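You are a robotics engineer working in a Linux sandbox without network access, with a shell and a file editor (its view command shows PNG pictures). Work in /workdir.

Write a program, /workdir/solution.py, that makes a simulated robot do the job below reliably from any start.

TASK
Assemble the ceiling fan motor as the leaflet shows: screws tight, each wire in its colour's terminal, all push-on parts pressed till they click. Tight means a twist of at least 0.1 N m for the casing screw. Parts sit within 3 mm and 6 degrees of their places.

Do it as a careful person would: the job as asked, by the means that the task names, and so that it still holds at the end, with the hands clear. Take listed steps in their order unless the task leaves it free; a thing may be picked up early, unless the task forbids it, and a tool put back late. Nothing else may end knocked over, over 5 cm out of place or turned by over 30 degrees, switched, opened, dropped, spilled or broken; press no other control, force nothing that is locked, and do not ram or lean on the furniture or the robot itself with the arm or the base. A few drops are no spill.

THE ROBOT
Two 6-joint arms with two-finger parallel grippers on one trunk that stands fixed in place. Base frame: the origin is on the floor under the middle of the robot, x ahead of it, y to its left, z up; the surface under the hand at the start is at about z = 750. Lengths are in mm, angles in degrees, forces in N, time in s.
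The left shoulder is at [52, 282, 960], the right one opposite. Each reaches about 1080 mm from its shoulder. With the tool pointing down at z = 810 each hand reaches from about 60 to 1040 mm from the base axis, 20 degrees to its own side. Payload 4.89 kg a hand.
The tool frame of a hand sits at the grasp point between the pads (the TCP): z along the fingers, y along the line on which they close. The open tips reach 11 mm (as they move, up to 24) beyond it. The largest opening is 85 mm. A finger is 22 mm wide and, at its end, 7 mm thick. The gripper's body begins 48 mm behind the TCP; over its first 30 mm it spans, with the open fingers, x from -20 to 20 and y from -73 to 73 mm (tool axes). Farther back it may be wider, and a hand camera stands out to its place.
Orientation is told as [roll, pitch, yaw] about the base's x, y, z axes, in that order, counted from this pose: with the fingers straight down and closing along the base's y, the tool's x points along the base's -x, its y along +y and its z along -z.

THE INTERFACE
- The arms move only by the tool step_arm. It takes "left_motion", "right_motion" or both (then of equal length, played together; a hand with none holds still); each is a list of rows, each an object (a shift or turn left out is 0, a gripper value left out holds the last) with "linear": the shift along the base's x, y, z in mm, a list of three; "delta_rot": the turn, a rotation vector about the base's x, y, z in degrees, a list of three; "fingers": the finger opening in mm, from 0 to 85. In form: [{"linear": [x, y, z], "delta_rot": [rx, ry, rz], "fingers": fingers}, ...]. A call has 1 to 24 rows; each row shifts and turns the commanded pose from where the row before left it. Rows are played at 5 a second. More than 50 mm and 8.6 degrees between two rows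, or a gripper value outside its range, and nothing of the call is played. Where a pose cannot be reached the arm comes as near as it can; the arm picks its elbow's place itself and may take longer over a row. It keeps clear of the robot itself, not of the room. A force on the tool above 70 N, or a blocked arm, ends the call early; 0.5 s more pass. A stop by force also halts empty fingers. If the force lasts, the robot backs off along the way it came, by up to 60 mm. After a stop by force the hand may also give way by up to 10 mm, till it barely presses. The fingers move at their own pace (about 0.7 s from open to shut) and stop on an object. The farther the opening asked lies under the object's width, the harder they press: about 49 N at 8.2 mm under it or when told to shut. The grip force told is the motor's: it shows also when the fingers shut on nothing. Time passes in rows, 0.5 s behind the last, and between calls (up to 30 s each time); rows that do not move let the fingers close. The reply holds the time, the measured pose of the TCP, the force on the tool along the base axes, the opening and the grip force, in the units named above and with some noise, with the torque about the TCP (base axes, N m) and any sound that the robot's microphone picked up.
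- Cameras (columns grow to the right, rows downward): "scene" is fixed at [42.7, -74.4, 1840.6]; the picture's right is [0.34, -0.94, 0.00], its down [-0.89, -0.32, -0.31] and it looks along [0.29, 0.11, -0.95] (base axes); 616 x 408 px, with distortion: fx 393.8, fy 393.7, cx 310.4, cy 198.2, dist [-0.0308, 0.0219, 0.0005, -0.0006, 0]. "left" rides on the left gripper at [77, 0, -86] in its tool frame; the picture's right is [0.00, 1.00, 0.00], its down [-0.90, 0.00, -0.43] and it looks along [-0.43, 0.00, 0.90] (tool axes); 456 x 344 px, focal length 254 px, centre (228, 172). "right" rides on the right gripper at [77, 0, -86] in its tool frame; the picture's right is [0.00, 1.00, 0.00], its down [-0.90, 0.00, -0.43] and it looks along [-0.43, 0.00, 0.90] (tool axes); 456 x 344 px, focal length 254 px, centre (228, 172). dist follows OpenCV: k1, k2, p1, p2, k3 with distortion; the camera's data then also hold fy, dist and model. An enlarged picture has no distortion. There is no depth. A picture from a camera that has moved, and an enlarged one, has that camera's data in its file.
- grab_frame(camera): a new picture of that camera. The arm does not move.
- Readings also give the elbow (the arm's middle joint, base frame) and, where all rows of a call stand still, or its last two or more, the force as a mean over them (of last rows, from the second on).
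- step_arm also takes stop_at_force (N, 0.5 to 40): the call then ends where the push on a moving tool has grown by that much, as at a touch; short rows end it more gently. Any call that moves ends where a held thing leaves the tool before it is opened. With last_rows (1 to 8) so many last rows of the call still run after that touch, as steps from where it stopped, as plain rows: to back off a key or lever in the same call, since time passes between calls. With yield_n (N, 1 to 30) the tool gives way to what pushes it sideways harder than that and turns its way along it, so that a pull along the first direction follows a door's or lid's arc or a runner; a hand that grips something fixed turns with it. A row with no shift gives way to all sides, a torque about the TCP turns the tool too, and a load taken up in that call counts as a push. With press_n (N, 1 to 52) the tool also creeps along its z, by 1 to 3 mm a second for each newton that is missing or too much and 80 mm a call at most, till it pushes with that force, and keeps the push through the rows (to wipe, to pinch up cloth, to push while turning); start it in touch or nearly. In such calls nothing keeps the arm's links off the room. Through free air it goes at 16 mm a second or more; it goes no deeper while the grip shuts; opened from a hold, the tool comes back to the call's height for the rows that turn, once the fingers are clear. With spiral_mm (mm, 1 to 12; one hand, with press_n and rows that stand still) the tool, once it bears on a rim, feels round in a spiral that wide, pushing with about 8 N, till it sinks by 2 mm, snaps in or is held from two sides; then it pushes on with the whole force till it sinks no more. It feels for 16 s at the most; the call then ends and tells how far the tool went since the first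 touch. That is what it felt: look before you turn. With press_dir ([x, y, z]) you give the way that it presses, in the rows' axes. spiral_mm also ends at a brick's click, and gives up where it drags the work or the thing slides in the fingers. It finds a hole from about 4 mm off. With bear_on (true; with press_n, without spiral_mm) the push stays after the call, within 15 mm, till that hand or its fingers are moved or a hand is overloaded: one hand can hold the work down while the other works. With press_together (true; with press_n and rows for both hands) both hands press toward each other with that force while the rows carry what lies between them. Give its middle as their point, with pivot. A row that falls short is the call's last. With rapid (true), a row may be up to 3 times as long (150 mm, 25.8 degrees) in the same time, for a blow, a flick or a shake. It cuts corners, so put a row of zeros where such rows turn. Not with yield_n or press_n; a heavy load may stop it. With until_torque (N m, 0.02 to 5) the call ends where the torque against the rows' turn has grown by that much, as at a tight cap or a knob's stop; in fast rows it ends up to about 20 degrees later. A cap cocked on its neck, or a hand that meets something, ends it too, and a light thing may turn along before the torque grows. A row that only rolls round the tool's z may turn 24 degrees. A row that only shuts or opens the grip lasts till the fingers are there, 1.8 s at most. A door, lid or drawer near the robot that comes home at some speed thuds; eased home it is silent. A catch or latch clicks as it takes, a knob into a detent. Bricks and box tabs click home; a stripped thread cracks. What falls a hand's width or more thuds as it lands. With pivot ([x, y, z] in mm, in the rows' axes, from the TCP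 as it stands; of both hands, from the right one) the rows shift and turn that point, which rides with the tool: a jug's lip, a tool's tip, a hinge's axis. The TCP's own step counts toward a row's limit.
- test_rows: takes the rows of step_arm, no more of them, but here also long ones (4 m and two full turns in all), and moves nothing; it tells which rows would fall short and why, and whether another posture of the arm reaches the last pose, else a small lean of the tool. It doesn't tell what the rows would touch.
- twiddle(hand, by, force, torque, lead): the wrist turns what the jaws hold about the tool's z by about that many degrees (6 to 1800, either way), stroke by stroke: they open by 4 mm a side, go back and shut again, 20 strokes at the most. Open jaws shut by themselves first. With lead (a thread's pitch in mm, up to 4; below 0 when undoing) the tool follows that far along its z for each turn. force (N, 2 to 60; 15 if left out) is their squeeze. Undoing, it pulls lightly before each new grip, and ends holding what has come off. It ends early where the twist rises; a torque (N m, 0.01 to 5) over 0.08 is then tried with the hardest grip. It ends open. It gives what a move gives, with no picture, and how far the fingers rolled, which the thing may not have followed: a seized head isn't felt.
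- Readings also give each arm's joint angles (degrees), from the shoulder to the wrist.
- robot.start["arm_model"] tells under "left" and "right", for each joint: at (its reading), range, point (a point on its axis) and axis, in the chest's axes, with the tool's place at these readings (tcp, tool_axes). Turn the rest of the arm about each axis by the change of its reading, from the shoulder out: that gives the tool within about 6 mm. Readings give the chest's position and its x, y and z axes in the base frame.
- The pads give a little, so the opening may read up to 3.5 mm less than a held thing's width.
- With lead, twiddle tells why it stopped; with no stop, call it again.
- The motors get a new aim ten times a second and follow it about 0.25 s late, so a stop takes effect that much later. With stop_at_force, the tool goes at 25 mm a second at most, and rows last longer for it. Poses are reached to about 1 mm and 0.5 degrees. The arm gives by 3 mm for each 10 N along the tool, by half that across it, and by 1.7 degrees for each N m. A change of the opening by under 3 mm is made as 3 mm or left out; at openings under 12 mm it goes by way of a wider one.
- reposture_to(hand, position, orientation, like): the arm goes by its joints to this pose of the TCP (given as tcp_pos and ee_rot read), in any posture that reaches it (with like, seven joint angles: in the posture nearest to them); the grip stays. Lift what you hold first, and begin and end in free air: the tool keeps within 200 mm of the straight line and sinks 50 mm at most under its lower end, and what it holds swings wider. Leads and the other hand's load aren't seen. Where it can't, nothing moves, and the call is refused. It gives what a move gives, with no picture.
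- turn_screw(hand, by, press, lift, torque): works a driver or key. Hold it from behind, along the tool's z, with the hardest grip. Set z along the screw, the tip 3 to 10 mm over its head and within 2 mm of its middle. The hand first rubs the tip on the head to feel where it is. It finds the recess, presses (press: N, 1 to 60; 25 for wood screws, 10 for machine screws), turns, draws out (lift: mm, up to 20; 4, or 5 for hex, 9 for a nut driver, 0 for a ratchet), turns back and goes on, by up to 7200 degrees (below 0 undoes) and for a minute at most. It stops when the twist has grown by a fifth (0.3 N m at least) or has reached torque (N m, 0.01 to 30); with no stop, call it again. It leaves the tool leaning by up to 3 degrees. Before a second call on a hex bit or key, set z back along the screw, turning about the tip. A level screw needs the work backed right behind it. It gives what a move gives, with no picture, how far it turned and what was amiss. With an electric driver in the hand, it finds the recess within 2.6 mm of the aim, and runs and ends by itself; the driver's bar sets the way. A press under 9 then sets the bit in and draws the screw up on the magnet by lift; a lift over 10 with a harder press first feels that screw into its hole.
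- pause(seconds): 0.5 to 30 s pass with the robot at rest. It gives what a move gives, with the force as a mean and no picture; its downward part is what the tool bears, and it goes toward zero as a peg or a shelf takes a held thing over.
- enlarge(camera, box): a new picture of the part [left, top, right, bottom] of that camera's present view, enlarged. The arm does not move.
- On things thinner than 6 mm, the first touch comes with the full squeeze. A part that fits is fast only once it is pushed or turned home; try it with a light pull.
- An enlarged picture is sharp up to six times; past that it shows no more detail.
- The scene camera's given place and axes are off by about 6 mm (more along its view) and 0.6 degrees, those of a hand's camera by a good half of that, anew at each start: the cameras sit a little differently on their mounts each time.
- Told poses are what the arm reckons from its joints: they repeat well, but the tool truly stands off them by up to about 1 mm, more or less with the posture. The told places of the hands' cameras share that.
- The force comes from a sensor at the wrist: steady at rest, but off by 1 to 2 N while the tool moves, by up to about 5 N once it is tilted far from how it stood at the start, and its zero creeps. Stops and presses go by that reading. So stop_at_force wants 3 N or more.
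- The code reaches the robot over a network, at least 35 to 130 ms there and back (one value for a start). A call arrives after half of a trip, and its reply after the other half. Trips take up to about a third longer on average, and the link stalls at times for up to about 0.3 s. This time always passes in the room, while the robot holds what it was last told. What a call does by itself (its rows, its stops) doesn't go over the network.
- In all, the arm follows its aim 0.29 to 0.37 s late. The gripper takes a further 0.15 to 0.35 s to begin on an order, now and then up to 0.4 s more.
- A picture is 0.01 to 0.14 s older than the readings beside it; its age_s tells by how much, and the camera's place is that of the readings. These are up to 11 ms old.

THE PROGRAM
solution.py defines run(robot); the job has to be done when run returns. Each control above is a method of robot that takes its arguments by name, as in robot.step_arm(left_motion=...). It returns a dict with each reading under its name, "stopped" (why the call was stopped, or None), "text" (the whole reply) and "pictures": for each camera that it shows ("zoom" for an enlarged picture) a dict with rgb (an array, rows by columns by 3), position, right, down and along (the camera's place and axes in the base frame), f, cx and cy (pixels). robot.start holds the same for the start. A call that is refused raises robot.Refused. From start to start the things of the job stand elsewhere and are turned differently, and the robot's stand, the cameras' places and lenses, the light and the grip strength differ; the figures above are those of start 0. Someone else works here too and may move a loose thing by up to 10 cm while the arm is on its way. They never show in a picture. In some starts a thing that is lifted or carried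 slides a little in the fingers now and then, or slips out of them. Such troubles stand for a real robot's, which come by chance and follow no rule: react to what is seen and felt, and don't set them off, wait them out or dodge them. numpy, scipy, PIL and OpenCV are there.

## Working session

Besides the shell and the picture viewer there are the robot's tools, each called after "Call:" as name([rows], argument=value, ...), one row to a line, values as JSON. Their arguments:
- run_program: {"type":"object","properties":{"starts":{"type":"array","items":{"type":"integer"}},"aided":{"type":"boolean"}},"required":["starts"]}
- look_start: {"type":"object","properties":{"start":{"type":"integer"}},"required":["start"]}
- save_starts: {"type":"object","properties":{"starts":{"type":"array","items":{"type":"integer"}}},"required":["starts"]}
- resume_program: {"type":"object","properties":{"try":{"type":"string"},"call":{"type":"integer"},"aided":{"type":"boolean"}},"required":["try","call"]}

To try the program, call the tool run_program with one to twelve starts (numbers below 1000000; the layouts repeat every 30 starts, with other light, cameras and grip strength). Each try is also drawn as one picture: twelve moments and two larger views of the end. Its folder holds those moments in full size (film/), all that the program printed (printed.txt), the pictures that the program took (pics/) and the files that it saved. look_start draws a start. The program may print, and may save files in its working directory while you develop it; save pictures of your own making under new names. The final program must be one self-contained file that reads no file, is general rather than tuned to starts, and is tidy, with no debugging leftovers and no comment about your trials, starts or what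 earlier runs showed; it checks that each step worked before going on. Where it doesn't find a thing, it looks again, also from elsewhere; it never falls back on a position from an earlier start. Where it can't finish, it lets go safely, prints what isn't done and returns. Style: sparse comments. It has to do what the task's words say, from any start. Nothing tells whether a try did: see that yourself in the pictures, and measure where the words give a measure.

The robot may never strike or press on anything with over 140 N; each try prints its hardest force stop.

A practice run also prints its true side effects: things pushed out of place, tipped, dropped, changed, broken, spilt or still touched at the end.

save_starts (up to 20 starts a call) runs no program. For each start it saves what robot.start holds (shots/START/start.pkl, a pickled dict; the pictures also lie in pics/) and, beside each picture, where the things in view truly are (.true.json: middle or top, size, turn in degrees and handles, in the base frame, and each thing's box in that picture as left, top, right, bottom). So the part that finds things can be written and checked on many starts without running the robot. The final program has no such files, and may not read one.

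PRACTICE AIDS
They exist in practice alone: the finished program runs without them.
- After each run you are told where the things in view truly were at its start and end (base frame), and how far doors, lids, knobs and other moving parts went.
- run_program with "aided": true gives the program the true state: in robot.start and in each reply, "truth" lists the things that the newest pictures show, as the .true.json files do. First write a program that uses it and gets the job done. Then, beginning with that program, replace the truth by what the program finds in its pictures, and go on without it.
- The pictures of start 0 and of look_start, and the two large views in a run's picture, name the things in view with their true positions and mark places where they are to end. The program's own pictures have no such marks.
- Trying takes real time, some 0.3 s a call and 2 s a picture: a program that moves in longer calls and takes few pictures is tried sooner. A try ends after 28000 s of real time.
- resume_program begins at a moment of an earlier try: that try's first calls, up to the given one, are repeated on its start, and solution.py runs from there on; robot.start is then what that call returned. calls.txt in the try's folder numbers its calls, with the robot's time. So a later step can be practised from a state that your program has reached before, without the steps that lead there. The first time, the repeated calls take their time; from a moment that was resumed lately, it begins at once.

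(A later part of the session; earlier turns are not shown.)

```bash
cd /workdir && cat dev/work.py
```

```text
class Worker:
    """Finds, fetches and carries the things on the bench."""

    def __init__(self, robot):
        self.link = Link(robot)
        self.left, self.right = self.arms = Arm(self.link, "left"), Arm(self.link, "right")
        self.bench = self.casing = None
        self.leads = {part: [] for part in PARTS}
        self.found_at, self.failed_grips = {}, []

    def other(self, arm):
        return self.right if arm is self.left else self.left

    def settle_in(self):
        self.park(self.right)
        seat = calibrate(self.left, find_casing(self.left))
        views = self.views_over(self.left, seat)
        self.park(self.left)
        self.right.offset = self.right.offset + seat - calibrate(self.right, seat)
        views += self.views_over(self.right, seat)
        close = []
        for slant in (12, 30):
            self.right.move(viewpoint(seat, 290, slant=slant), rest=2)
            close.append(self.right.close_up(seat, 235))
        self.casing, score = identify(LOWER_CASING, close, seat, seat[2] - SEAT_HEIGHT, 5)
        note("casing", self.casing, score, seat, self.right.offset)
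        if score < 0.3:
            raise Trouble("the lower casing is not seen clearly")
        self.bench = Bench(self.casing)
        self.take_stock(PARTS, views)

    def aloft(self, arm):
        """The way up over all on the bench, out from the robot and back to the arm's own side."""
        x, y, z = arm.pose.at
        x, z = max(x, 420), max(z, 1040)
        return [arm.pose.shifted(np.clip(930 - arm.pose.at[2], 0, 130) * UP), Pose([x, y, z], arm.pose.axes),
                Pose([x, arm.sign * max(arm.sign * y, 0), z], arm.pose.axes)]

    def park(self, arm, tucked=False):
        """Tucked in, the arm leaves room beside its shoulder for the other hand."""
        wide = Pose([430, 360 * arm.sign, 1440], tool())
        rest = Pose([270, 130 * arm.sign, 1480], tool()) if tucked else wide
        if np.linalg.norm(arm.pose.at - rest.at) > 25:
            other = self.other(arm)
            if not tucked and other.cramped_at(other.pose.at):
                self.travel(other, Pose([380, 0.6 * other.pose.at[1], other.pose.at[2]], other.pose.axes))
            self.go(arm, *([*self.aloft(arm), wide] if arm.pose.at[2] < 1400 else []), rest)

    def go(self, arm, *goals, **options):
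        if not arm.move(*goals, **options):
            arm.move(rest=3)
            self.check_load(arm)
            raise Trouble(f"the {arm.side} arm was stopped on its way")

    def overview(self, arm, point):
        self.go(arm, *self.aloft(arm), viewpoint(point, 380, lean=-14, slant=14), fingers=85, rest=1)
        return [arm.picture()] + [arm.enlarged(vec(column, 114), 92) for column in (114, 342)]

    def views_over(self, arm, centre, shift=(0, 0)):
        return [view for x in (55, -150)
                for view in self.overview(arm, centre + [x + shift[0], 220 * arm.sign + shift[1], -SEAT_HEIGHT])]

    def take_stock(self, parts, views, claims=True):
        """Notes the likely places of the parts; with claims, not where other things are thought to be."""
        for part in parts:
            sharp = [view for view in views if part.extent > 45 or view.f > 300]
            taken = self.bench.cylinders(fixtures=NEST) if claims else self.bench.standing(NEST)
            places = spot(part, sharp, self.bench.board, taken)
            note("spot", part.name, [(self.bench.board.local(p.at)[:2].round(), round(s, 2)) for p, s in places[:5 if part is SCREW else 2]])
            things = [Thing(part, pose) for pose, _ in places[:6 if part is SCREW else 3]]
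            self.leads[part] = things + self.leads[part]
            self.bench.things += [thing for thing, (_, score) in zip(things, places[:3 if part is SCREW else 1]) if score > 0.3]

    def skin(self, arm, opening):
        return np.vstack([gripper_skin(opening)] + ([arm.load.skin()] if arm.load else []))

    def travel(self, arm, goal, fingers=None, margin=15.0, rest=0):
        """Goes to the goal, or as low over it as is safe, keeping clear of all that stands on the way."""
        skin = np.vstack([self.skin(arm, opening) for opening in {arm.opening, fingers or arm.opening}])
        for _ in range(2):
            path = [arm.pose, *stages(arm.pose, goal, 30)]
            heights = [pose.at[2] + self.bench.rise(placed(skin, pose), margin, 35 * (0 < i < len(path) - 1))
                       for i, pose in enumerate(path)]
            heights = np.minimum(np.maximum.accumulate(heights), np.maximum.accumulate(heights[::-1])[::-1])
            lifted = [Pose([*pose.at[:2], max(heights[max(i - 1, 0):i + 2])], pose.axes) for i, pose in enumerate(path)]
            if fingers is not None and lifted[0].at[2] > arm.pose.at[2] + 1:
                self.go(arm, lifted[0])
            end = Pose([*goal.at[:2], heights[-1]], goal.axes)
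            self.go(arm, *lifted, end, fingers=fingers, rest=rest)
            if np.linalg.norm(arm.pose.at - end.at) < 4:
                return
        raise Trouble(f"the {arm.side} arm fell short")

    def check_load(self, arm):
        if arm.load and not arm.gripping:
            thing, arm.load = Thing(arm.load.part, arm.carried), None
            thing.pose.at[2] += self.bench.board.at[2] + min(thing.part.radius, 15) - thing.middle[2]
            self.doubt(thing)
            raise Trouble(f"the {thing.part.name} slipped out")

    def doubt(self, thing):
        """Makes this the first place to look for the thing."""
        self.forget(thing)
        self.bench.things.append(thing)
        self.leads[thing.part].insert(0, thing)

    def forget(self, thing):
        self.bench.things = [other for other in self.bench.things if other is not thing]

    def can_do(self, arm, *hands, fingers=None):
        """Whether the arm gets to these poses from above, and up and away again."""
        away = Pose(self.casing.at + 200 * UP, tool())
        return (all(self.bench.clears_wall(arm, hand) for hand in hands)
                and arm.reaches([hands[0].shifted(30 * UP), *hands, hands[-1].shifted(70 * UP), away], fingers))

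    def arm_near(self, point):
        return self.left if self.bench.board.local(point)[1] > 0 else self.right

    def stances(self, point, first=None, leans=(0, *LEANS)):
        """The free arms that may work at the point, each with a lean of its tool and the other arm out of its way."""
        first = first or self.arm_near(point)
        for lean in leans:
            for arm in (first, self.other(first)):
                distance = flat(point - arm.base)
                if not arm.load and (distance < 320 if lean else distance > 235):
                    self.park(self.other(arm), tucked=arm.cramped_at(point))
                    yield arm, lean

    def two_views(self, point, size, first=None, yaws=(0, 45, -45, 90, -90, 135, -135, 165, -165), aslant=False):
        """An arm that can work at the point, and two close views of it."""
        angles = ((-40, 25), (40, 25)) if aslant else ((0, 3), (0, 25)) if size < 100 else ((0, 12), (0, 30))
        for arm, lean in self.stances(point, first):
            for yaw in yaws:
                goals = [viewpoint(point, max(175, 1.25 * size), yaw + swing, lean, slant) for swing, slant in angles]
                if self.can_do(arm, *goals, *([] if lean else [Pose(point + 25 * UP, tool(yaw))]), fingers=85):
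                    views = []
                    for goal in goals:
                        self.travel(arm, goal, fingers=85, rest=2)
                        views.append(arm.close_up(point, size))
                    return arm, views
        return None, []

    def inspect(self, thing, leeway):
        """Looks closely at where the thing is thought to be; returns the arm that saw it there."""
        part, size = thing.part, 2.1 * thing.part.extent + 28
        arm, views = self.two_views(thing.middle, size)
        if arm:
            ground, slopes = self.bench.ground(thing.middle), self.bench.slopes(thing)
            pose, score = identify(part, views, thing.pose.at, ground, 12 + 0.1 * size, slopes)
            note("inspect", part.name, arm.side, pose, score, views=views, part=part)
            if score > part.sure - leeway + 0.1 * (not self.bench.supports(Thing(part, pose))):
                thing.pose = pose
                return arm
        return None

    def find(self, part):
        for shift in ((0, 0), (40, 50), (-30, -50), None):
            expected = bool(self.leads[part]) and self.leads[part][0] in self.bench.things
            while self.leads[part]:
                thing = self.leads[part][0]
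                arm = self.inspect(thing, 0 if shift == (0, 0) else 0.04)
                self.leads[part].pop(0)
                self.forget(thing)
                if arm:
                    self.bench.things = [other for other in self.bench.things
                                         if flat(other.middle - thing.middle) > (22 if other.part is part else 7)] + [thing]
                    return arm, thing
                if expected:
                    expected = False
                    near = self.bench.board.point(*np.clip(self.bench.board.local(thing.middle)[:2], (-150, -270), (70, 270)), 0)
                    self.take_stock([part], self.overview(next(self.stances(near, leans=(0,)))[0], near))
            if shift:
                views = []
                for arm in self.arms:
                    self.park(self.other(arm))
                    views += self.views_over(arm, self.casing.at, shift)
                self.take_stock([part], views, claims=shift == (0, 0))
        raise Stuck(f"the {part.name} is not to be found")

    def choose(self, thing, looker):
        options = grasps(thing, self.bench, self.failed_grips)
        for awkward in (False, True):
            kind = [grasp for grasp in options if (grasp.cost >= AWKWARD) == awkward]
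            for arm, lean in self.stances(thing.middle, looker, sorted({grasp.lean for grasp in kind}, key=abs)):
                tried = []
                for grasp in kind:
                    yaw = swing_and_yaw(grasp.hand.axes)[1]
                    if grasp.lean == lean and all(abs(yaw - other) > 10 for other in tried):
                        if self.can_do(arm, grasp.hand, fingers=grasp.opening):
                            return arm, grasp
                        tried.append(yaw)
        raise Trouble(f"there is no way to grip the {thing.part.name}")

    @staticmethod
    def close_on(arm, part, width, exact=True):
        """Shuts the fingers; tells whether they hold something that wide or, if it need not be exact, narrower.
        A screw that lies askew turns between them, so on that they shut bit by bit, lest they climb onto it."""
        level, slack = arm.pose.at[2], 2.5 + 0.08 * width
        for opening in np.arange(width - 4, 3, -4) if part is SCREW and not exact else [max(0, width - part.squeeze)]:
            arm.grip(opening)
            arm.move(rest=1)
            if arm.opening > opening + 2.5 or arm.pose.at[2] > level + 1:
                break
        arm.held_width = arm.opening
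        return arm.gripping and (-slack if exact else -width) < arm.opening + 0.5 - width < slack

    def grasp(self, arm, thing, grasp):
        name, hand = thing.part.name, grasp.hand
        note("pick", name, arm.side, hand, grasp.width, grasp.opening, grasp.cost)
        clear = 8 + max(top[2] for top, _ in outline(thing.part, thing.pose)) - hand.point(0, 0, 24.4)[2]
        hover = hand.shifted(-clear * hand.axis)
        self.travel(arm, hover, fingers=grasp.opening, margin=8)
        met = arm.pose.at[2] > hover.at[2] + 3 and arm.touch(hover, pace=5)
        if not met:
            arm.settle(hover)
        if met or arm.touch(hand.shifted(5 * grasp.grounded * hand.axis), force=4):
            if (hand.at - arm.pose.at) @ hand.axis > 2:
                arm.shift(-clear * hand.axis)
                raise Trouble(f"a finger met something beside the {name}")
            arm.ease_off(1 + tip_reach(grasp.width) - tip_reach(grasp.opening))
        if not self.close_on(arm, thing.part, grasp.width, exact=grasp.final):
            arm.grip(grasp.opening)
            arm.move(hover)
            raise Trouble(f"the fingers missed the {name}")

    def pick(self, arm, thing, grasp):
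        try:
            self.grasp(arm, thing, grasp)
            self.forget(thing)
            arm.load = Thing(thing.part, arm.pose.inverse() @ thing.pose)
            self.go(arm, arm.pose.shifted(25 * UP), pace=6)
            self.check_load(arm)
        except Trouble:
            self.failed_grips.append(grasp.hand)
            raise

    def fetch(self, part):
        """Returns the arm that now holds the part."""
        for _ in range(3):
            looker, thing = self.find(part)
            self.found_at.setdefault(part, thing.pose)
            try:
                arm, grasp = self.choose(thing, self.arm_near(self.found_at[part].at) if part is DRIVER else looker)
                self.pick(arm, thing, grasp)
            except Trouble:
                if thing in self.bench.things:
                    self.doubt(thing)
                raise
            if grasp.final:
                self.bench.littered = [place for place in self.bench.littered if flat(place - thing.middle) > 25]
                return arm
            self.lay_down(arm, grasp.lean)
        raise Trouble(f"the {part.name} offers no good grip")

    def hold(self, part):
        return next((arm for arm in self.arms if arm.load), None) or self.fetch(part)

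    def hold_upright(self, part):
        """Returns the arm that holds the part by its top end."""
        arm = self.hold(part)
        return arm if arm.holds_by_top else self.hand_over(arm)

    def release(self, arm):
        thing = Thing(arm.load.part, arm.carried)
        arm.load = None
        opening = min(85, max(12.5, arm.opening + 8))
        for _ in range(2):
            if arm.opening < opening - 2:
                arm.grip(opening)
        self.bench.things.append(thing)
        return thing

    def set_down(self, arm, hand):
        self.park(self.other(arm))
        self.travel(arm, hand)
        if arm.touch(hand.shifted(-12 * UP)):
            arm.shift(0.6 * UP)
        self.check_load(arm)
        thing = self.release(arm)
        self.doubt(thing)
        if thing.part is SCREW and thing.pose.tilt > 150:  # on its head it offers no grip, so a finger tips it over
            arm.shift(12 * UP, pace=6)
            arm.touch(arm.pose.shifted(22 * arm.pose.axes[:, 1]))
        arm.shift((12 + thing.part.depth) * UP, pace=10)

    def lay_down(self, arm, lean=0):
        """Puts the held thing on a bare place; if it lies, then across the board, ready for a hand-over."""
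        part = arm.load.part
        place = self.bench.free_spot(-1 if part is DRIVER else arm.sign, part.extent + 45)
        level = Pose(place, tool() @ arm.load.pose.axes)
        axes = tool(wrap(90 - bearing(level.axis), 180) if level.tilt > 20 and not lean else 0, lean)
        hand = Pose(place - axes @ arm.load.middle, axes)
        hand.at[2] += place[2] - placed(self.skin(arm, arm.opening), hand)[:, 2].min()
        self.bench.littered.append(place)
        self.set_down(arm, hand)

    def put_back(self, arm):
        """Lays the held thing down as it was found, or else on a bare place."""
        arm = self.hand_back(arm) if arm.holds_by_top else arm
        hand = self.found_at[arm.load.part] @ arm.load.pose.inverse()
        if self.can_do(arm, hand):
            self.set_down(arm, hand)
        else:
            self.lay_down(arm)

    def look_in_hand(self, arm):
        """Corrects the held thing's pose in the tool from the hand's camera."""
        self.check_load(arm)
        part = arm.load.part
        view = arm.close_up(arm.pose.point(*arm.load.middle), 2.1 * part.extent + 15).rebase(arm.pose)
        pose, share = gripped_pose(arm.load, view, arm.opening)
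        note("in hand", part.name, arm.load.pose, pose, share, views=[view], part=part)
        if share < 0.55:
            pose, share = max((pose, share + 0.1), gripped_pose(arm.load, view, arm.opening, 3), key=lambda fit: fit[1])
            note("wider", pose, share)
        if share < 0.45:
            raise Trouble(f"the {part.name} sits badly in the fingers")
        arm.load.pose = pose

    def present(self, arm, slope):
        """Holds the thing out over a bare place, its top end sloping up toward the other arm (or, with -1, this one)."""
        part, held = arm.load.part, arm.load.pose
        side = -slope * arm.sign
        place = self.bench.free_spot(-1 if part is not SCREW else arm.sign) + 140 * UP
        axes = turn([45 * side, 0, 0]) @ tool(-90 * side * np.sign(held.axis[0])) if slope > 0 else tool()
        axes = turn_onto(axes @ held.axis, [0, side, 1]) @ axes
        if self.other(arm).pose.at[2] < 1400:
            self.park(self.other(arm))
        self.travel(arm, Pose(place - axes @ held.point(0, 0, part.top), axes), rest=1)
        self.park(self.other(arm))
        self.look_in_hand(arm)
        return Thing(part, arm.carried)

    def take_from(self, giver, hand, width, depth):
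        """The other hand comes in along its axis to this pose and takes the held thing; returns that arm."""
        taker, part = self.other(giver), giver.load.part
        note("handover", giver.carried, hand)
        near = hand.shifted(-(depth + 15) * hand.axis)
        self.go(taker, near.shifted(-135 * hand.axis), near, fingers=width + 12)
        taker.settle(near)
        met = not taker.touch(hand) and np.linalg.norm(taker.pose.at - hand.at) < 2.5
        if not (met and self.close_on(taker, part, width)):
            taker.grip(width + 12)
            taker.shift(-(depth + 40) * hand.axis, pace=15)
            self.park(taker)
            raise Miss(f"the {part.name} did not change hands")
        taker.load = Thing(part, taker.pose.inverse() @ giver.carried)
        giver.load = None
        giver.grip(max(14, giver.opening + 12))
        giver.shift(-75 * giver.pose.axis, pace=15)
        self.park(giver)
        self.check_load(taker)
        return taker

    def hand_over(self, giver):
        """The other hand takes a thing that is held across by its top end; returns that arm."""
        thing = self.present(giver, 1)
        return self.take_from(giver, top_grip(thing, turn_onto(UP, thing.pose.axis) @ tool()), thing.part.width, thing.part.depth)

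    def hand_back(self, giver):
        """The other hand takes a thing that is held by its top end across, as it first lay; returns that arm."""
        thing = self.present(giver, -1)
        lying = Thing(thing.part, self.found_at[thing.part])
        grasp = min(waist_grasps(lying, self.bench), key=lambda grasp: abs(swing_and_yaw(grasp.hand.axes)[1]))
        return self.take_from(giver, thing.pose @ lying.pose.inverse() @ grasp.hand, grasp.width + 2, 2 * thing.part.radius)
```

```bash
cd /workdir && cat dev/job.py
```

```text
@dataclass
class Fitting:
    """How a part goes in. Heights are those of its origin."""

    part: Part
    height: float  # of its place over the bearing seat
    snug: float  # if it bears higher than this over its place, it stands on a rim
    yaws: tuple = (0, 30, -30, 60, -60, 90, -90)  # of the tool, the best first
    short: float = 0.0  # how far over its place it is let go
    push: tuple = ()  # the forces tried in the grip until it clicks
    thumb: float = None  # the opening with which the finger tips press it home, if they do
    look: dict = None  # how it is viewed in its place, if it does not click


SHAFT_HEIGHT, HOLE_HEIGHT, HOLDER_HEIGHT = 115.8, 19.0, 91.3
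LOOSE_HEAD_HEIGHT, TIGHT_HEAD_HEIGHT = 32.6, 27.2
SCREW_YAWS = {0: (165, -165, 150, -150), 120: (-60, -45, -75), 240: (60, 45, 75)}
SCREW_TORQUE = 0.22
FREE_TURNS = 1930.0  # degrees that a screw surely turns before its head seats


def bit_tip(arm):
    """The tip of the held driver in the tool's axes."""
    return arm.load.pose.point(0, 0, -DRIVER.foot)


def turning_point(poses, tip, head):
    """The bit's tip in the tool and the screw's recess, from guesses of both and tool poses with the bit engaged."""
    def misses(x):
        gaps = [(pose.point(*x[:2], tip[2])[:2] - x[2:]) / 0.4 for pose in poses]
        return np.concatenate([*gaps, (x[:2] - tip[:2]) / 2, (x[2:] - head[:2]) / 0.7])

    x = least_squares(misses, np.append(tip[:2], head[:2])).x
    return vec(*x[:2], tip[2]), vec(*x[2:], poses[-1].point(*tip)[2])


class Fitter(Worker):
    """Puts the motor together."""

    def __init__(self, robot):
        super().__init__(robot)
        self.fitted, self.heads, self.shaft = {}, {}, None
        self.turned = dict.fromkeys(SCREW_YAWS, 0.0)

    def persist(self, step, *arguments, tries=9):
        """Repeats the step until it works; what is held is put down in between, unless the grip is still good."""
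        held_on, put_down = 0, False
        for left in reversed(range(tries)):
            try:
                if put_down:
                    self.empty_hands()
                return step(*arguments)
            except (Trouble, self.link.robot.Refused, ValueError, cv2.error) as trouble:
                note("TROUBLE", repr(trouble), trace=not isinstance(trouble, Trouble))
                if not left:
                    raise Stuck(str(trouble)) from None
                held_on = held_on + 1 if isinstance(trouble, Miss) else 0
                put_down = held_on % 3 == 0

    def empty_hands(self):
        for arm in self.arms:
            self.check_load(arm)
            if arm.load:
                (self.put_back if arm.load.part is DRIVER else self.lay_down)(arm)

    def on_axis(self, height, over=None):
        x, y, _ = self.casing.at if over is None else over
        return Pose([x, y, self.casing.at[2] + height], turn_z(self.casing.yaw))

    def views_of(self, thing, **options):
        lower = min(self.arms, key=lambda arm: arm.pose.at[2])
        arm, views = self.two_views(thing.middle, 2.1 * thing.part.extent + 28, lower, **options)
        if not arm:
            raise Miss(f"no hand gets a view of the {thing.part.name}")
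        return views

    def measure(self, part, guess, yaws=(0, 45, -45), aslant=False, sure=0.45):
        """The part's pose near the guess, from other sides if it is not seen clearly; None if it is not there."""
        fits = []
        for first in range(len(yaws)):
            views = self.views_of(Thing(part, guess), yaws=yaws[first:] + yaws[:first], aslant=aslant)
            fits.append(pin_down(part, guess, views, 12 if part in (SHAFT_TOP, SCREW_HEAD) else 5))
            note("measure", part.name, guess, *fits[-1], views=views, part=part)
            if fits[-1][1] > sure:
                break
        pose, share = max(fits, key=lambda fit: fit[1])
        return pose if share > 0.7 * sure else None

    def locate(self, part, guess, **options):
        pose = self.measure(part, guess, **options)
        if pose is None or abs(pose.at[2] - guess.at[2]) > 3.5:
            raise Miss(f"the {part.name} is not where it should be")
        return pose

    def locate_turned(self, thing):
        """The pose of a thing that may have turned any way round the motor's axis."""
        part = thing.part
        for yaws in ((0, 30, -30), (90, 60, -60), (-90, -60, 60)):
            views = self.views_of(thing, yaws=yaws)
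            found, _ = search(part, thing.pose, views[0], 3, part.grain, turns=part.turns(0, 0.8 * part.grain))
            pose, share = fit_pose(part.shape, found, views, (1, 1, 0.3, 0.05, 0.05, 2), part.reaches(1.2, 0.7, 0.5))
            note("measure", part.name, pose, share, views=views, part=part)
            if share > 0.3:
                return Pose([*pose.at[:2], thing.pose.at[2]], turn_z(pose.yaw))
        raise Miss(f"the {part.name} is not seen clearly")

    def over_seat(self, height):
        part, level = (RED_BEARING, 4) if RED_BEARING in self.fitted else (SEAT, 0)
        return self.on_axis(height, self.locate(part, self.on_axis(level)).at)

    def over_shaft(self, height):
        self.shaft = self.locate(SHAFT_TOP, self.on_axis(SHAFT_HEIGHT, self.shaft)).at
        return self.on_axis(height, self.shaft)

    def over_rim(self, height):
        pose = self.locate_turned(Thing(CASING_RIM, self.on_axis(0)))
        self.casing = Pose(pose.at, turn_z(wrap(pose.yaw, 120)))
        return self.over_shaft(height)

    def over_hole(self, angle):
        def place(height):
            guess = self.on_axis(HOLE_HEIGHT, self.casing.at + BOLT_CIRCLE * heading(self.casing.yaw + angle))
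            hole = self.locate(SCREW_HOLE, guess, yaws=self.tangents(angle)).at
            self.heads[angle] = self.on_axis(LOOSE_HEAD_HEIGHT, hole).at
            return self.on_axis(height, hole)

        return place

    def tangents(self, angle):
        yaw = wrap(self.casing.yaw + angle + 90, 180)
        return yaw, yaw + 20, yaw - 20

    def over_holder(self, at):
        return lambda height: self.on_axis(height, self.find_holder().point(*at))

    def find_holder(self):
        holder = self.fitted[HOLDER]
        holder.pose = self.locate_turned(Thing(HOLDER, self.on_axis(HOLDER_HEIGHT, holder.pose.at)))
        return holder.pose

    @staticmethod
    def hand_for(arm, place, yaw):
        """The tool pose, turned about that far, that brings the held thing to the place."""
        held, period = arm.load.pose, arm.load.part.period
        if period:
            yaw += wrap(place.yaw - Pose(held.at, tool(yaw) @ held.axes).yaw, period)
        axes = turn_onto(tool(yaw) @ held.axis, place.axis) @ tool(yaw)
        return Pose(place.at - axes @ held.at, axes)

    def hover(self, arm, place, yaws):
        """Brings the held thing over its place, in line with it; returns the tool pose that has it there."""
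        self.park(self.other(arm))
        if arm.load.part is ROTOR:  # it is held by one wall, and the fingers must pass between the screw bosses
            yaws = np.sign(arm.load.pose.at[1]) * np.array(yaws)
        yaw = next((yaw for yaw in place.yaw + np.array(yaws) if self.can_do(arm, self.hand_for(arm, place, yaw))), None)
        if yaw is None:
            raise Trouble(f"the {arm.side} arm cannot bring the {arm.load.part.name} to its place")
        self.travel(arm, self.hand_for(arm, place, yaw), margin=8, rest=1)
        self.look_in_hand(arm)
        hand = self.hand_for(arm, place, yaw)
        over = hand.shifted(max(arm.carried.at[2] - place.at[2], arm.pose.at[2] - hand.at[2]) * UP)
        arm.settle(over)
        return hand

    def insert(self, arm, fitting, place):
        """Guides the held thing down to its place, feeling for the way if it stands on a rim."""
        def height():
            return arm.carried.at[2] - place.at[2]

        hand = self.hover(arm, place, fitting.yaws)
        end = fitting.short - 1 if fitting.short else -3
        arm.touch(hand.shifted(end * UP), 8)
        note("insert", height(), hand.at)
        for _ in range(2):
            self.check_load(arm)
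            before = height()
            if before > fitting.snug:
                arm.press(12, 3, spiral_mm=4)
                arm.press(2)
                if before - 1.5 > height() > max(end, 0) + 2:
                    arm.touch(arm.pose.shifted((end - height()) * UP), 8)
                note("spiral", height())
                if height() > before - 1.5:
                    break
        self.check_load(arm)
        if height() > fitting.snug:
            self.go(arm, arm.pose.shifted(15 * UP), pace=6)
            raise Miss(f"the {fitting.part.name} does not go in")

    def push(self, arm, forces):
        clicks = self.link.clicks
        for force in forces:
            if self.link.clicks == clicks:
                arm.press(force)
        arm.press(2)

    def put(self, fitting, locate):
        """Fetches the part and lets it go in its place; returns the arm, the thing, and whether it is known to be home."""
        place = locate(fitting.height)
        arm = self.hold_upright(fitting.part)
        clicks = self.link.clicks
        self.insert(arm, fitting, place)
        if fitting.push and self.link.clicks == clicks:
            self.push(arm, fitting.push)
        self.check_load(arm)
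        height = arm.carried.at[2] - place.at[2]
        note("let go", height, self.link.clicks - clicks)
        thing = self.release(arm)
        thing.pose = place
        return arm, thing, self.link.clicks > clicks or (fitting.thumb is None and height < 2)

    def thumb(self, arm, thing, opening):
        """Presses on the thing with the finger tips; tells whether it clicked or sits as low as its place."""
        hand = Pose(thing.pose.point(0, 0, thing.part.top + tip_reach(opening)), tool(arm.yaw))
        over = hand.shifted(max(18, arm.pose.at[2] - hand.at[2]) * UP)
        self.go(arm, over)
        arm.grip(opening)
        clicks = self.link.clicks
        arm.touch(hand.shifted(-3 * UP))
        self.push(arm, (15, 28, 40, 50))
        height = arm.pose.at[2] - hand.at[2]
        note("thumb", self.link.clicks - clicks, height)
        self.go(arm, over)
        thing.pose = thing.pose.shifted((self.link.clicks == clicks) * max(height, 0) * UP)
        return self.link.clicks > clicks or height < 0.8

    def sits_well(self, thing, options):
        place, part = thing.pose, thing.part
        shown = {SCREW: SCREW_HEAD, SPACER: round_shaft(SPACER)}.get(part, part)
        pose = self.measure(shown, place.shifted((part.top - shown.top) * UP), **options)
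        if pose is None:
            return False
        thing.pose = pose = pose.shifted((shown.top - part.top) * UP)
        high = pose.at[2] - place.at[2] + part.radius * np.sin(np.radians(pose.tilt))
        twist = wrap(pose.yaw - place.yaw, part.period) if part.period else 0
        return flat(pose.at - place.at) < 3.2 and -3.5 < high < 2.4 and abs(twist) < 1.5

    def take_again(self, arm, thing, hand):
        """Lifts a badly seated thing out as it was put in; tells whether the fingers got it."""
        self.park(self.other(arm))
        grasp = min(upright_grasps(thing), key=lambda grasp: flat(grasp.hand.at - hand.at) + grasp.opening
                    + np.linalg.norm(rotvec(grasp.hand.axes @ hand.axes.T)))
        try:
            self.pick(arm, thing, grasp)
        except Trouble:
            return thing not in self.bench.things
        return True

    def fit(self, fitting, locate):
        for _ in range(3):
            arm, thing, home = self.persist(self.put, fitting, locate)
            hand, place = arm.pose, thing.pose
            for _ in range(2):
                thing.pose = place
                if fitting.look is not None:
                    home = self.persist(self.sits_well, thing, fitting.look)
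                elif fitting.thumb is not None and not home:
                    home = self.persist(self.thumb, arm, thing, fitting.thumb)
                if home:
                    self.fitted[fitting.part] = thing
                    return
                note("NOT HOME", thing.pose)
                if self.persist(self.take_again, arm, thing, hand):
                    break
            self.forget(thing)
        raise Stuck(f"the {fitting.part.name} does not sit in its place")

    def sight_bit(self, arm):
        """The free hand's camera finds the driver's tip in the tool, from the side and with the tool in three turns."""
        watcher, views = self.other(arm), []
        tip = self.on_axis(150).point(70, 0, 0)
        self.park(watcher)
        self.travel(arm, Pose(tip - tool() @ bit_tip(arm), tool()))
        back = Pose(tip + [-30, 330 * watcher.sign, 150], tool())
        side_on = Pose(tip + [0, 170 * watcher.sign, 60], turn([-60 * watcher.sign, 0, 0]) @ tool(90 * watcher.sign))
        self.go(watcher, back, side_on, fingers=85, rest=1)
        for degrees in (0, 110, -220):
            arm.roll(degrees)
            views.append(watcher.close_up(arm.carried.point(0, 0, -DRIVER.foot), 70).rebase(arm.pose))
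        self.go(watcher, back)
        self.park(watcher)
        self.check_load(arm)
        held = arm.load.pose
        seen, score = crossing(BIT, Pose(held.point(0, 0, -DRIVER.foot), held.axes), views, 18)
        note("bit", held.point(0, 0, -DRIVER.foot), seen, score, views=views, part=BIT, pose=Pose(seen, held.axes))
        if score < 0.3:
            raise Miss("the driver's tip is not seen")
        arm.load.pose = Pose(seen - DRIVER.foot * unit(seen), turn_onto(held.axis, -seen) @ held.axes)

    def sight_head(self, arm, head):
        """The middle of a screw's top, as the hand with the driver sees it from two sides."""
        tip, views = bit_tip(arm), []
        for yaw in sorted((-75, 75), key=lambda yaw: abs(yaw - arm.yaw)):
            self.travel(arm, Pose(head + 35 * UP - tool(yaw) @ tip, tool(yaw)), rest=2)
            views.append(arm.close_up(head, 50))
        pose, share = pin_down(SCREW_HEAD, Pose(head), views, 14, 0.3)
        note("head", head, pose, share, views=views, part=SCREW_HEAD)
        if share < 0.3:
            raise Miss("a screw's head is not seen")
        return pose.at

    @staticmethod
    def aim_at(arm, tip, point):
        for _ in range(6):
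            miss = point - arm.pose.point(*tip)
            if flat(miss) > 0.6 or abs(miss[2]) > 2:
                arm.shift(miss, rest=1)

    def run_screw(self, arm, angle, degrees):
        """Turns the screw at speed, stroke by stroke, and leaves the bit in its recess."""
        goal = self.turned[angle] + degrees
        for _ in range(6):
            reply = self.link.call("turn_screw", hand=arm.side, by=goal - self.turned[angle], press=10, lift=4,
                                   torque=SCREW_TORQUE)
            self.turned[angle] += sum(map(float, re.findall(r"turned: ([\d.]+)", reply["text"])))
            self.check_load(arm)
            if reply["stopped"] and not re.search("twist|torque", reply["stopped"]):
                raise Miss(reply["stopped"])
            if reply["stopped"] or self.turned[angle] > goal - 20:
                return

    def seat_screw(self, arm, angle):
        """The head meets its seat all at once, and at speed the driver would drag the motor round; so this goes slowly."""
        arm.press(10)
        engaged, adrift = [arm.pose], 0
        for _ in range(30):
            tip, recess = turning_point(engaged, bit_tip(arm), self.heads[angle])
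            if arm.wrist < -140:
                self.draw_bit(arm, 7)
                for _ in range(4):
                    arm.roll(68, tip, pace=8)
                self.aim_at(arm, tip, recess + 5 * UP)
                arm.press(10, 6)
            start = arm.wrist
            stopped = arm.roll(-24, tip, pace=1.2, press_n=10, until_torque=SCREW_TORQUE)["stopped"]
            self.turned[angle] += start - arm.wrist
            self.check_load(arm)
            note("slow", self.turned[angle], arm.twist, arm.pose.point(*tip), tip, recess, bool(stopped))
            height = arm.pose.point(*tip)[2] - recess[2]
            adrift = 0 if abs(height) < 1 else adrift + 1
            if height < -1 or adrift > 4:
                raise Miss("the bit has left the screw's recess")
            engaged += [] if adrift else [arm.pose]
            for _ in range(12 if stopped else 0):
                arm.roll(-1.1, tip, press_n=10)
                note("snug", arm.twist, recess[2] - self.casing.at[2])
                if arm.twist > SCREW_TORQUE + 0.05:
                    if recess[2] > self.casing.at[2] + TIGHT_HEAD_HEIGHT + 1.5:
                        raise Miss("a screw jams before its head is down")
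                    return
        raise Miss("a screw does not tighten")

    def draw_bit(self, arm, lift):
        """The bit binds in the recess while it is twisted."""
        goal = arm.pose.at[2] + lift
        for _ in range(10):
            if abs(arm.twist) > 0.06:
                arm.roll(np.clip(3 * arm.twist, -2, 2) + 0.6 * np.sign(arm.twist))
                note("unwind", arm.twist)
            elif arm.bearing_down > 4:
                arm.press(2)
            elif arm.pose.at[2] > goal - 2 or not arm.touch(arm.pose.shifted((goal - arm.pose.at[2]) * UP), 8):
                return
            else:
                arm.roll(2)
        raise Miss("the bit sticks in a screw")

    def tighten(self, angle):
        arm = self.hold_upright(DRIVER)
        self.sight_bit(arm)
        if arm.load.pose.point(0, 0, DRIVER.top)[2] > tip_reach(DRIVER.width) - DRIVER.depth + 9:
            arm = self.hand_over(self.hand_back(arm))
            self.sight_bit(arm)
        self.heads[angle] = self.sight_head(arm, self.heads[angle])
        self.go(arm, *[Pose(self.heads[angle] + over * UP - tool() @ bit_tip(arm), tool()) for over in (35, 7)], pace=15, rest=1)
        self.aim_at(arm, bit_tip(arm), self.heads[angle] + 6 * UP)
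        try:
            self.run_screw(arm, angle, max(5, FREE_TURNS - self.turned[angle]))
            self.seat_screw(arm, angle)
        finally:
            self.draw_bit(arm, 25)
            arm.roll(-arm.wrist)

    def follow_casing(self):
        """Sees from the shaft and the screws' heads how the motor stands now."""
        seat, twists = self.over_shaft(0).at, []
        for angle, head in self.heads.items():
            pose = self.measure(SCREW_HEAD, self.on_axis(TIGHT_HEAD_HEIGHT, head), self.tangents(angle))
            if pose:
                twists.append(wrap(bearing(pose.at - seat) - angle - self.casing.yaw))
        if not twists:
            raise Miss("the screws' heads are not seen")
        self.casing = Pose(seat, turn_z(self.casing.yaw + np.median(twists)))
        note("casing now", self.casing, twists)

    def return_driver(self):
        home = self.found_at[DRIVER]
        self.put_back(self.hold(DRIVER))
        _, driver = self.find(DRIVER)
        if flat(driver.pose.at - home.at) > 30 or abs(wrap(bearing(driver.pose.axis) - bearing(home.axis))) > 18:
            self.doubt(driver)
            raise Trouble("the screwdriver does not lie where it was")

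    def square_holder(self):
        """Turns the holder, and with it the shaft, until it stands as the leaflet shows."""
        for _ in range(4):
            twist = wrap(self.casing.yaw - self.find_holder().yaw)
            if abs(twist) < 2:
                return
            holder, arm = self.fitted[HOLDER], min(self.arms, key=lambda arm: arm.pose.at[2])
            grasp = min(upright_grasps(holder), key=lambda grasp: grasp.opening + abs(swing_and_yaw(grasp.hand.axes)[1] + twist / 2))
            self.grasp(arm, holder, grasp)
            arm.move(Pose(arm.pose.at, turn_z(twist) @ arm.pose.axes), rest=2)
            arm.grip(grasp.opening)
            holder.pose = self.on_axis(HOLDER_HEIGHT, holder.pose.at)
            self.go(arm, arm.pose.shifted(80 * UP), pace=15)
        raise Trouble("the terminal holder does not stay in its turn")

    def steps(self):
        """The leaflet's steps in their order, each as its name, a method and the method's arguments."""
        def fit(locate, part, *measures, **manner):
            return part.name, self.fit, Fitting(part, *measures, **manner), locate

        firm = (15, 28, 38)
        return [
            ("finding the parts", self.persist, self.settle_in),
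            fit(self.over_seat, RED_BEARING, 4.0, 5.0, short=2, thumb=0),
            fit(self.over_seat, ROTOR, 21.7, 4.5, yaws=(30, -90, 150), look={}),
            fit(self.over_seat, STATOR, 18.3, 4.5, look={}),
            fit(self.over_shaft, SPACER, 31.3, 20, short=14, look={"aslant": True}),
            fit(self.over_rim, UPPER_CASING, 20.5, 3.5, look={}),
            fit(self.over_shaft, BLUE_BEARING, 63.6, 5.5, short=2, thumb=22),
            *[fit(self.over_hole(angle), SCREW, 23.0, 4.5, yaws=yaws, short=1, look={"yaws": (wrap(angle + 90, 180),)})
              for angle, yaws in SCREW_YAWS.items()],
            *[("tightening a screw", self.persist, self.tighten, angle) for angle in SCREW_YAWS],
            ("putting the screwdriver back", self.persist, self.return_driver),
            ("finding how the motor stands", self.persist, self.follow_casing),
            fit(self.over_shaft, COLLAR, 73.5, 2.0),
            fit(self.over_shaft, HOLDER, HOLDER_HEIGHT, 15, yaws=(0,), push=firm, thumb=22),
            ("turning the holder", self.persist, self.square_holder),
            fit(self.over_holder(CUP_AT), CAPACITOR, 98.0, 10, yaws=(-90, 90), push=firm, thumb=0),
            *[fit(self.over_holder(TERMINAL_AT[colour]), wire, 107.7, 5.0, yaws=(0,), push=firm) for colour, wire in WIRES.items()],
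            fit(self.over_shaft, CAP, 119.0, 10, yaws=(90, -90), push=(10,), thumb=0),
            ("turning the holder", self.persist, self.square_holder),
        ]

    def withdraw(self):
        """Leaves the hands empty and clear of the bench."""
        try:
            self.persist(self.empty_hands, tries=3)
        except Stuck as reason:
            print(f"A hand could not put down what it holds: {reason}.")
        for arm in self.arms:
            arm.move(*self.aloft(arm), Pose([430, 360 * arm.sign, 1440], tool()))
```

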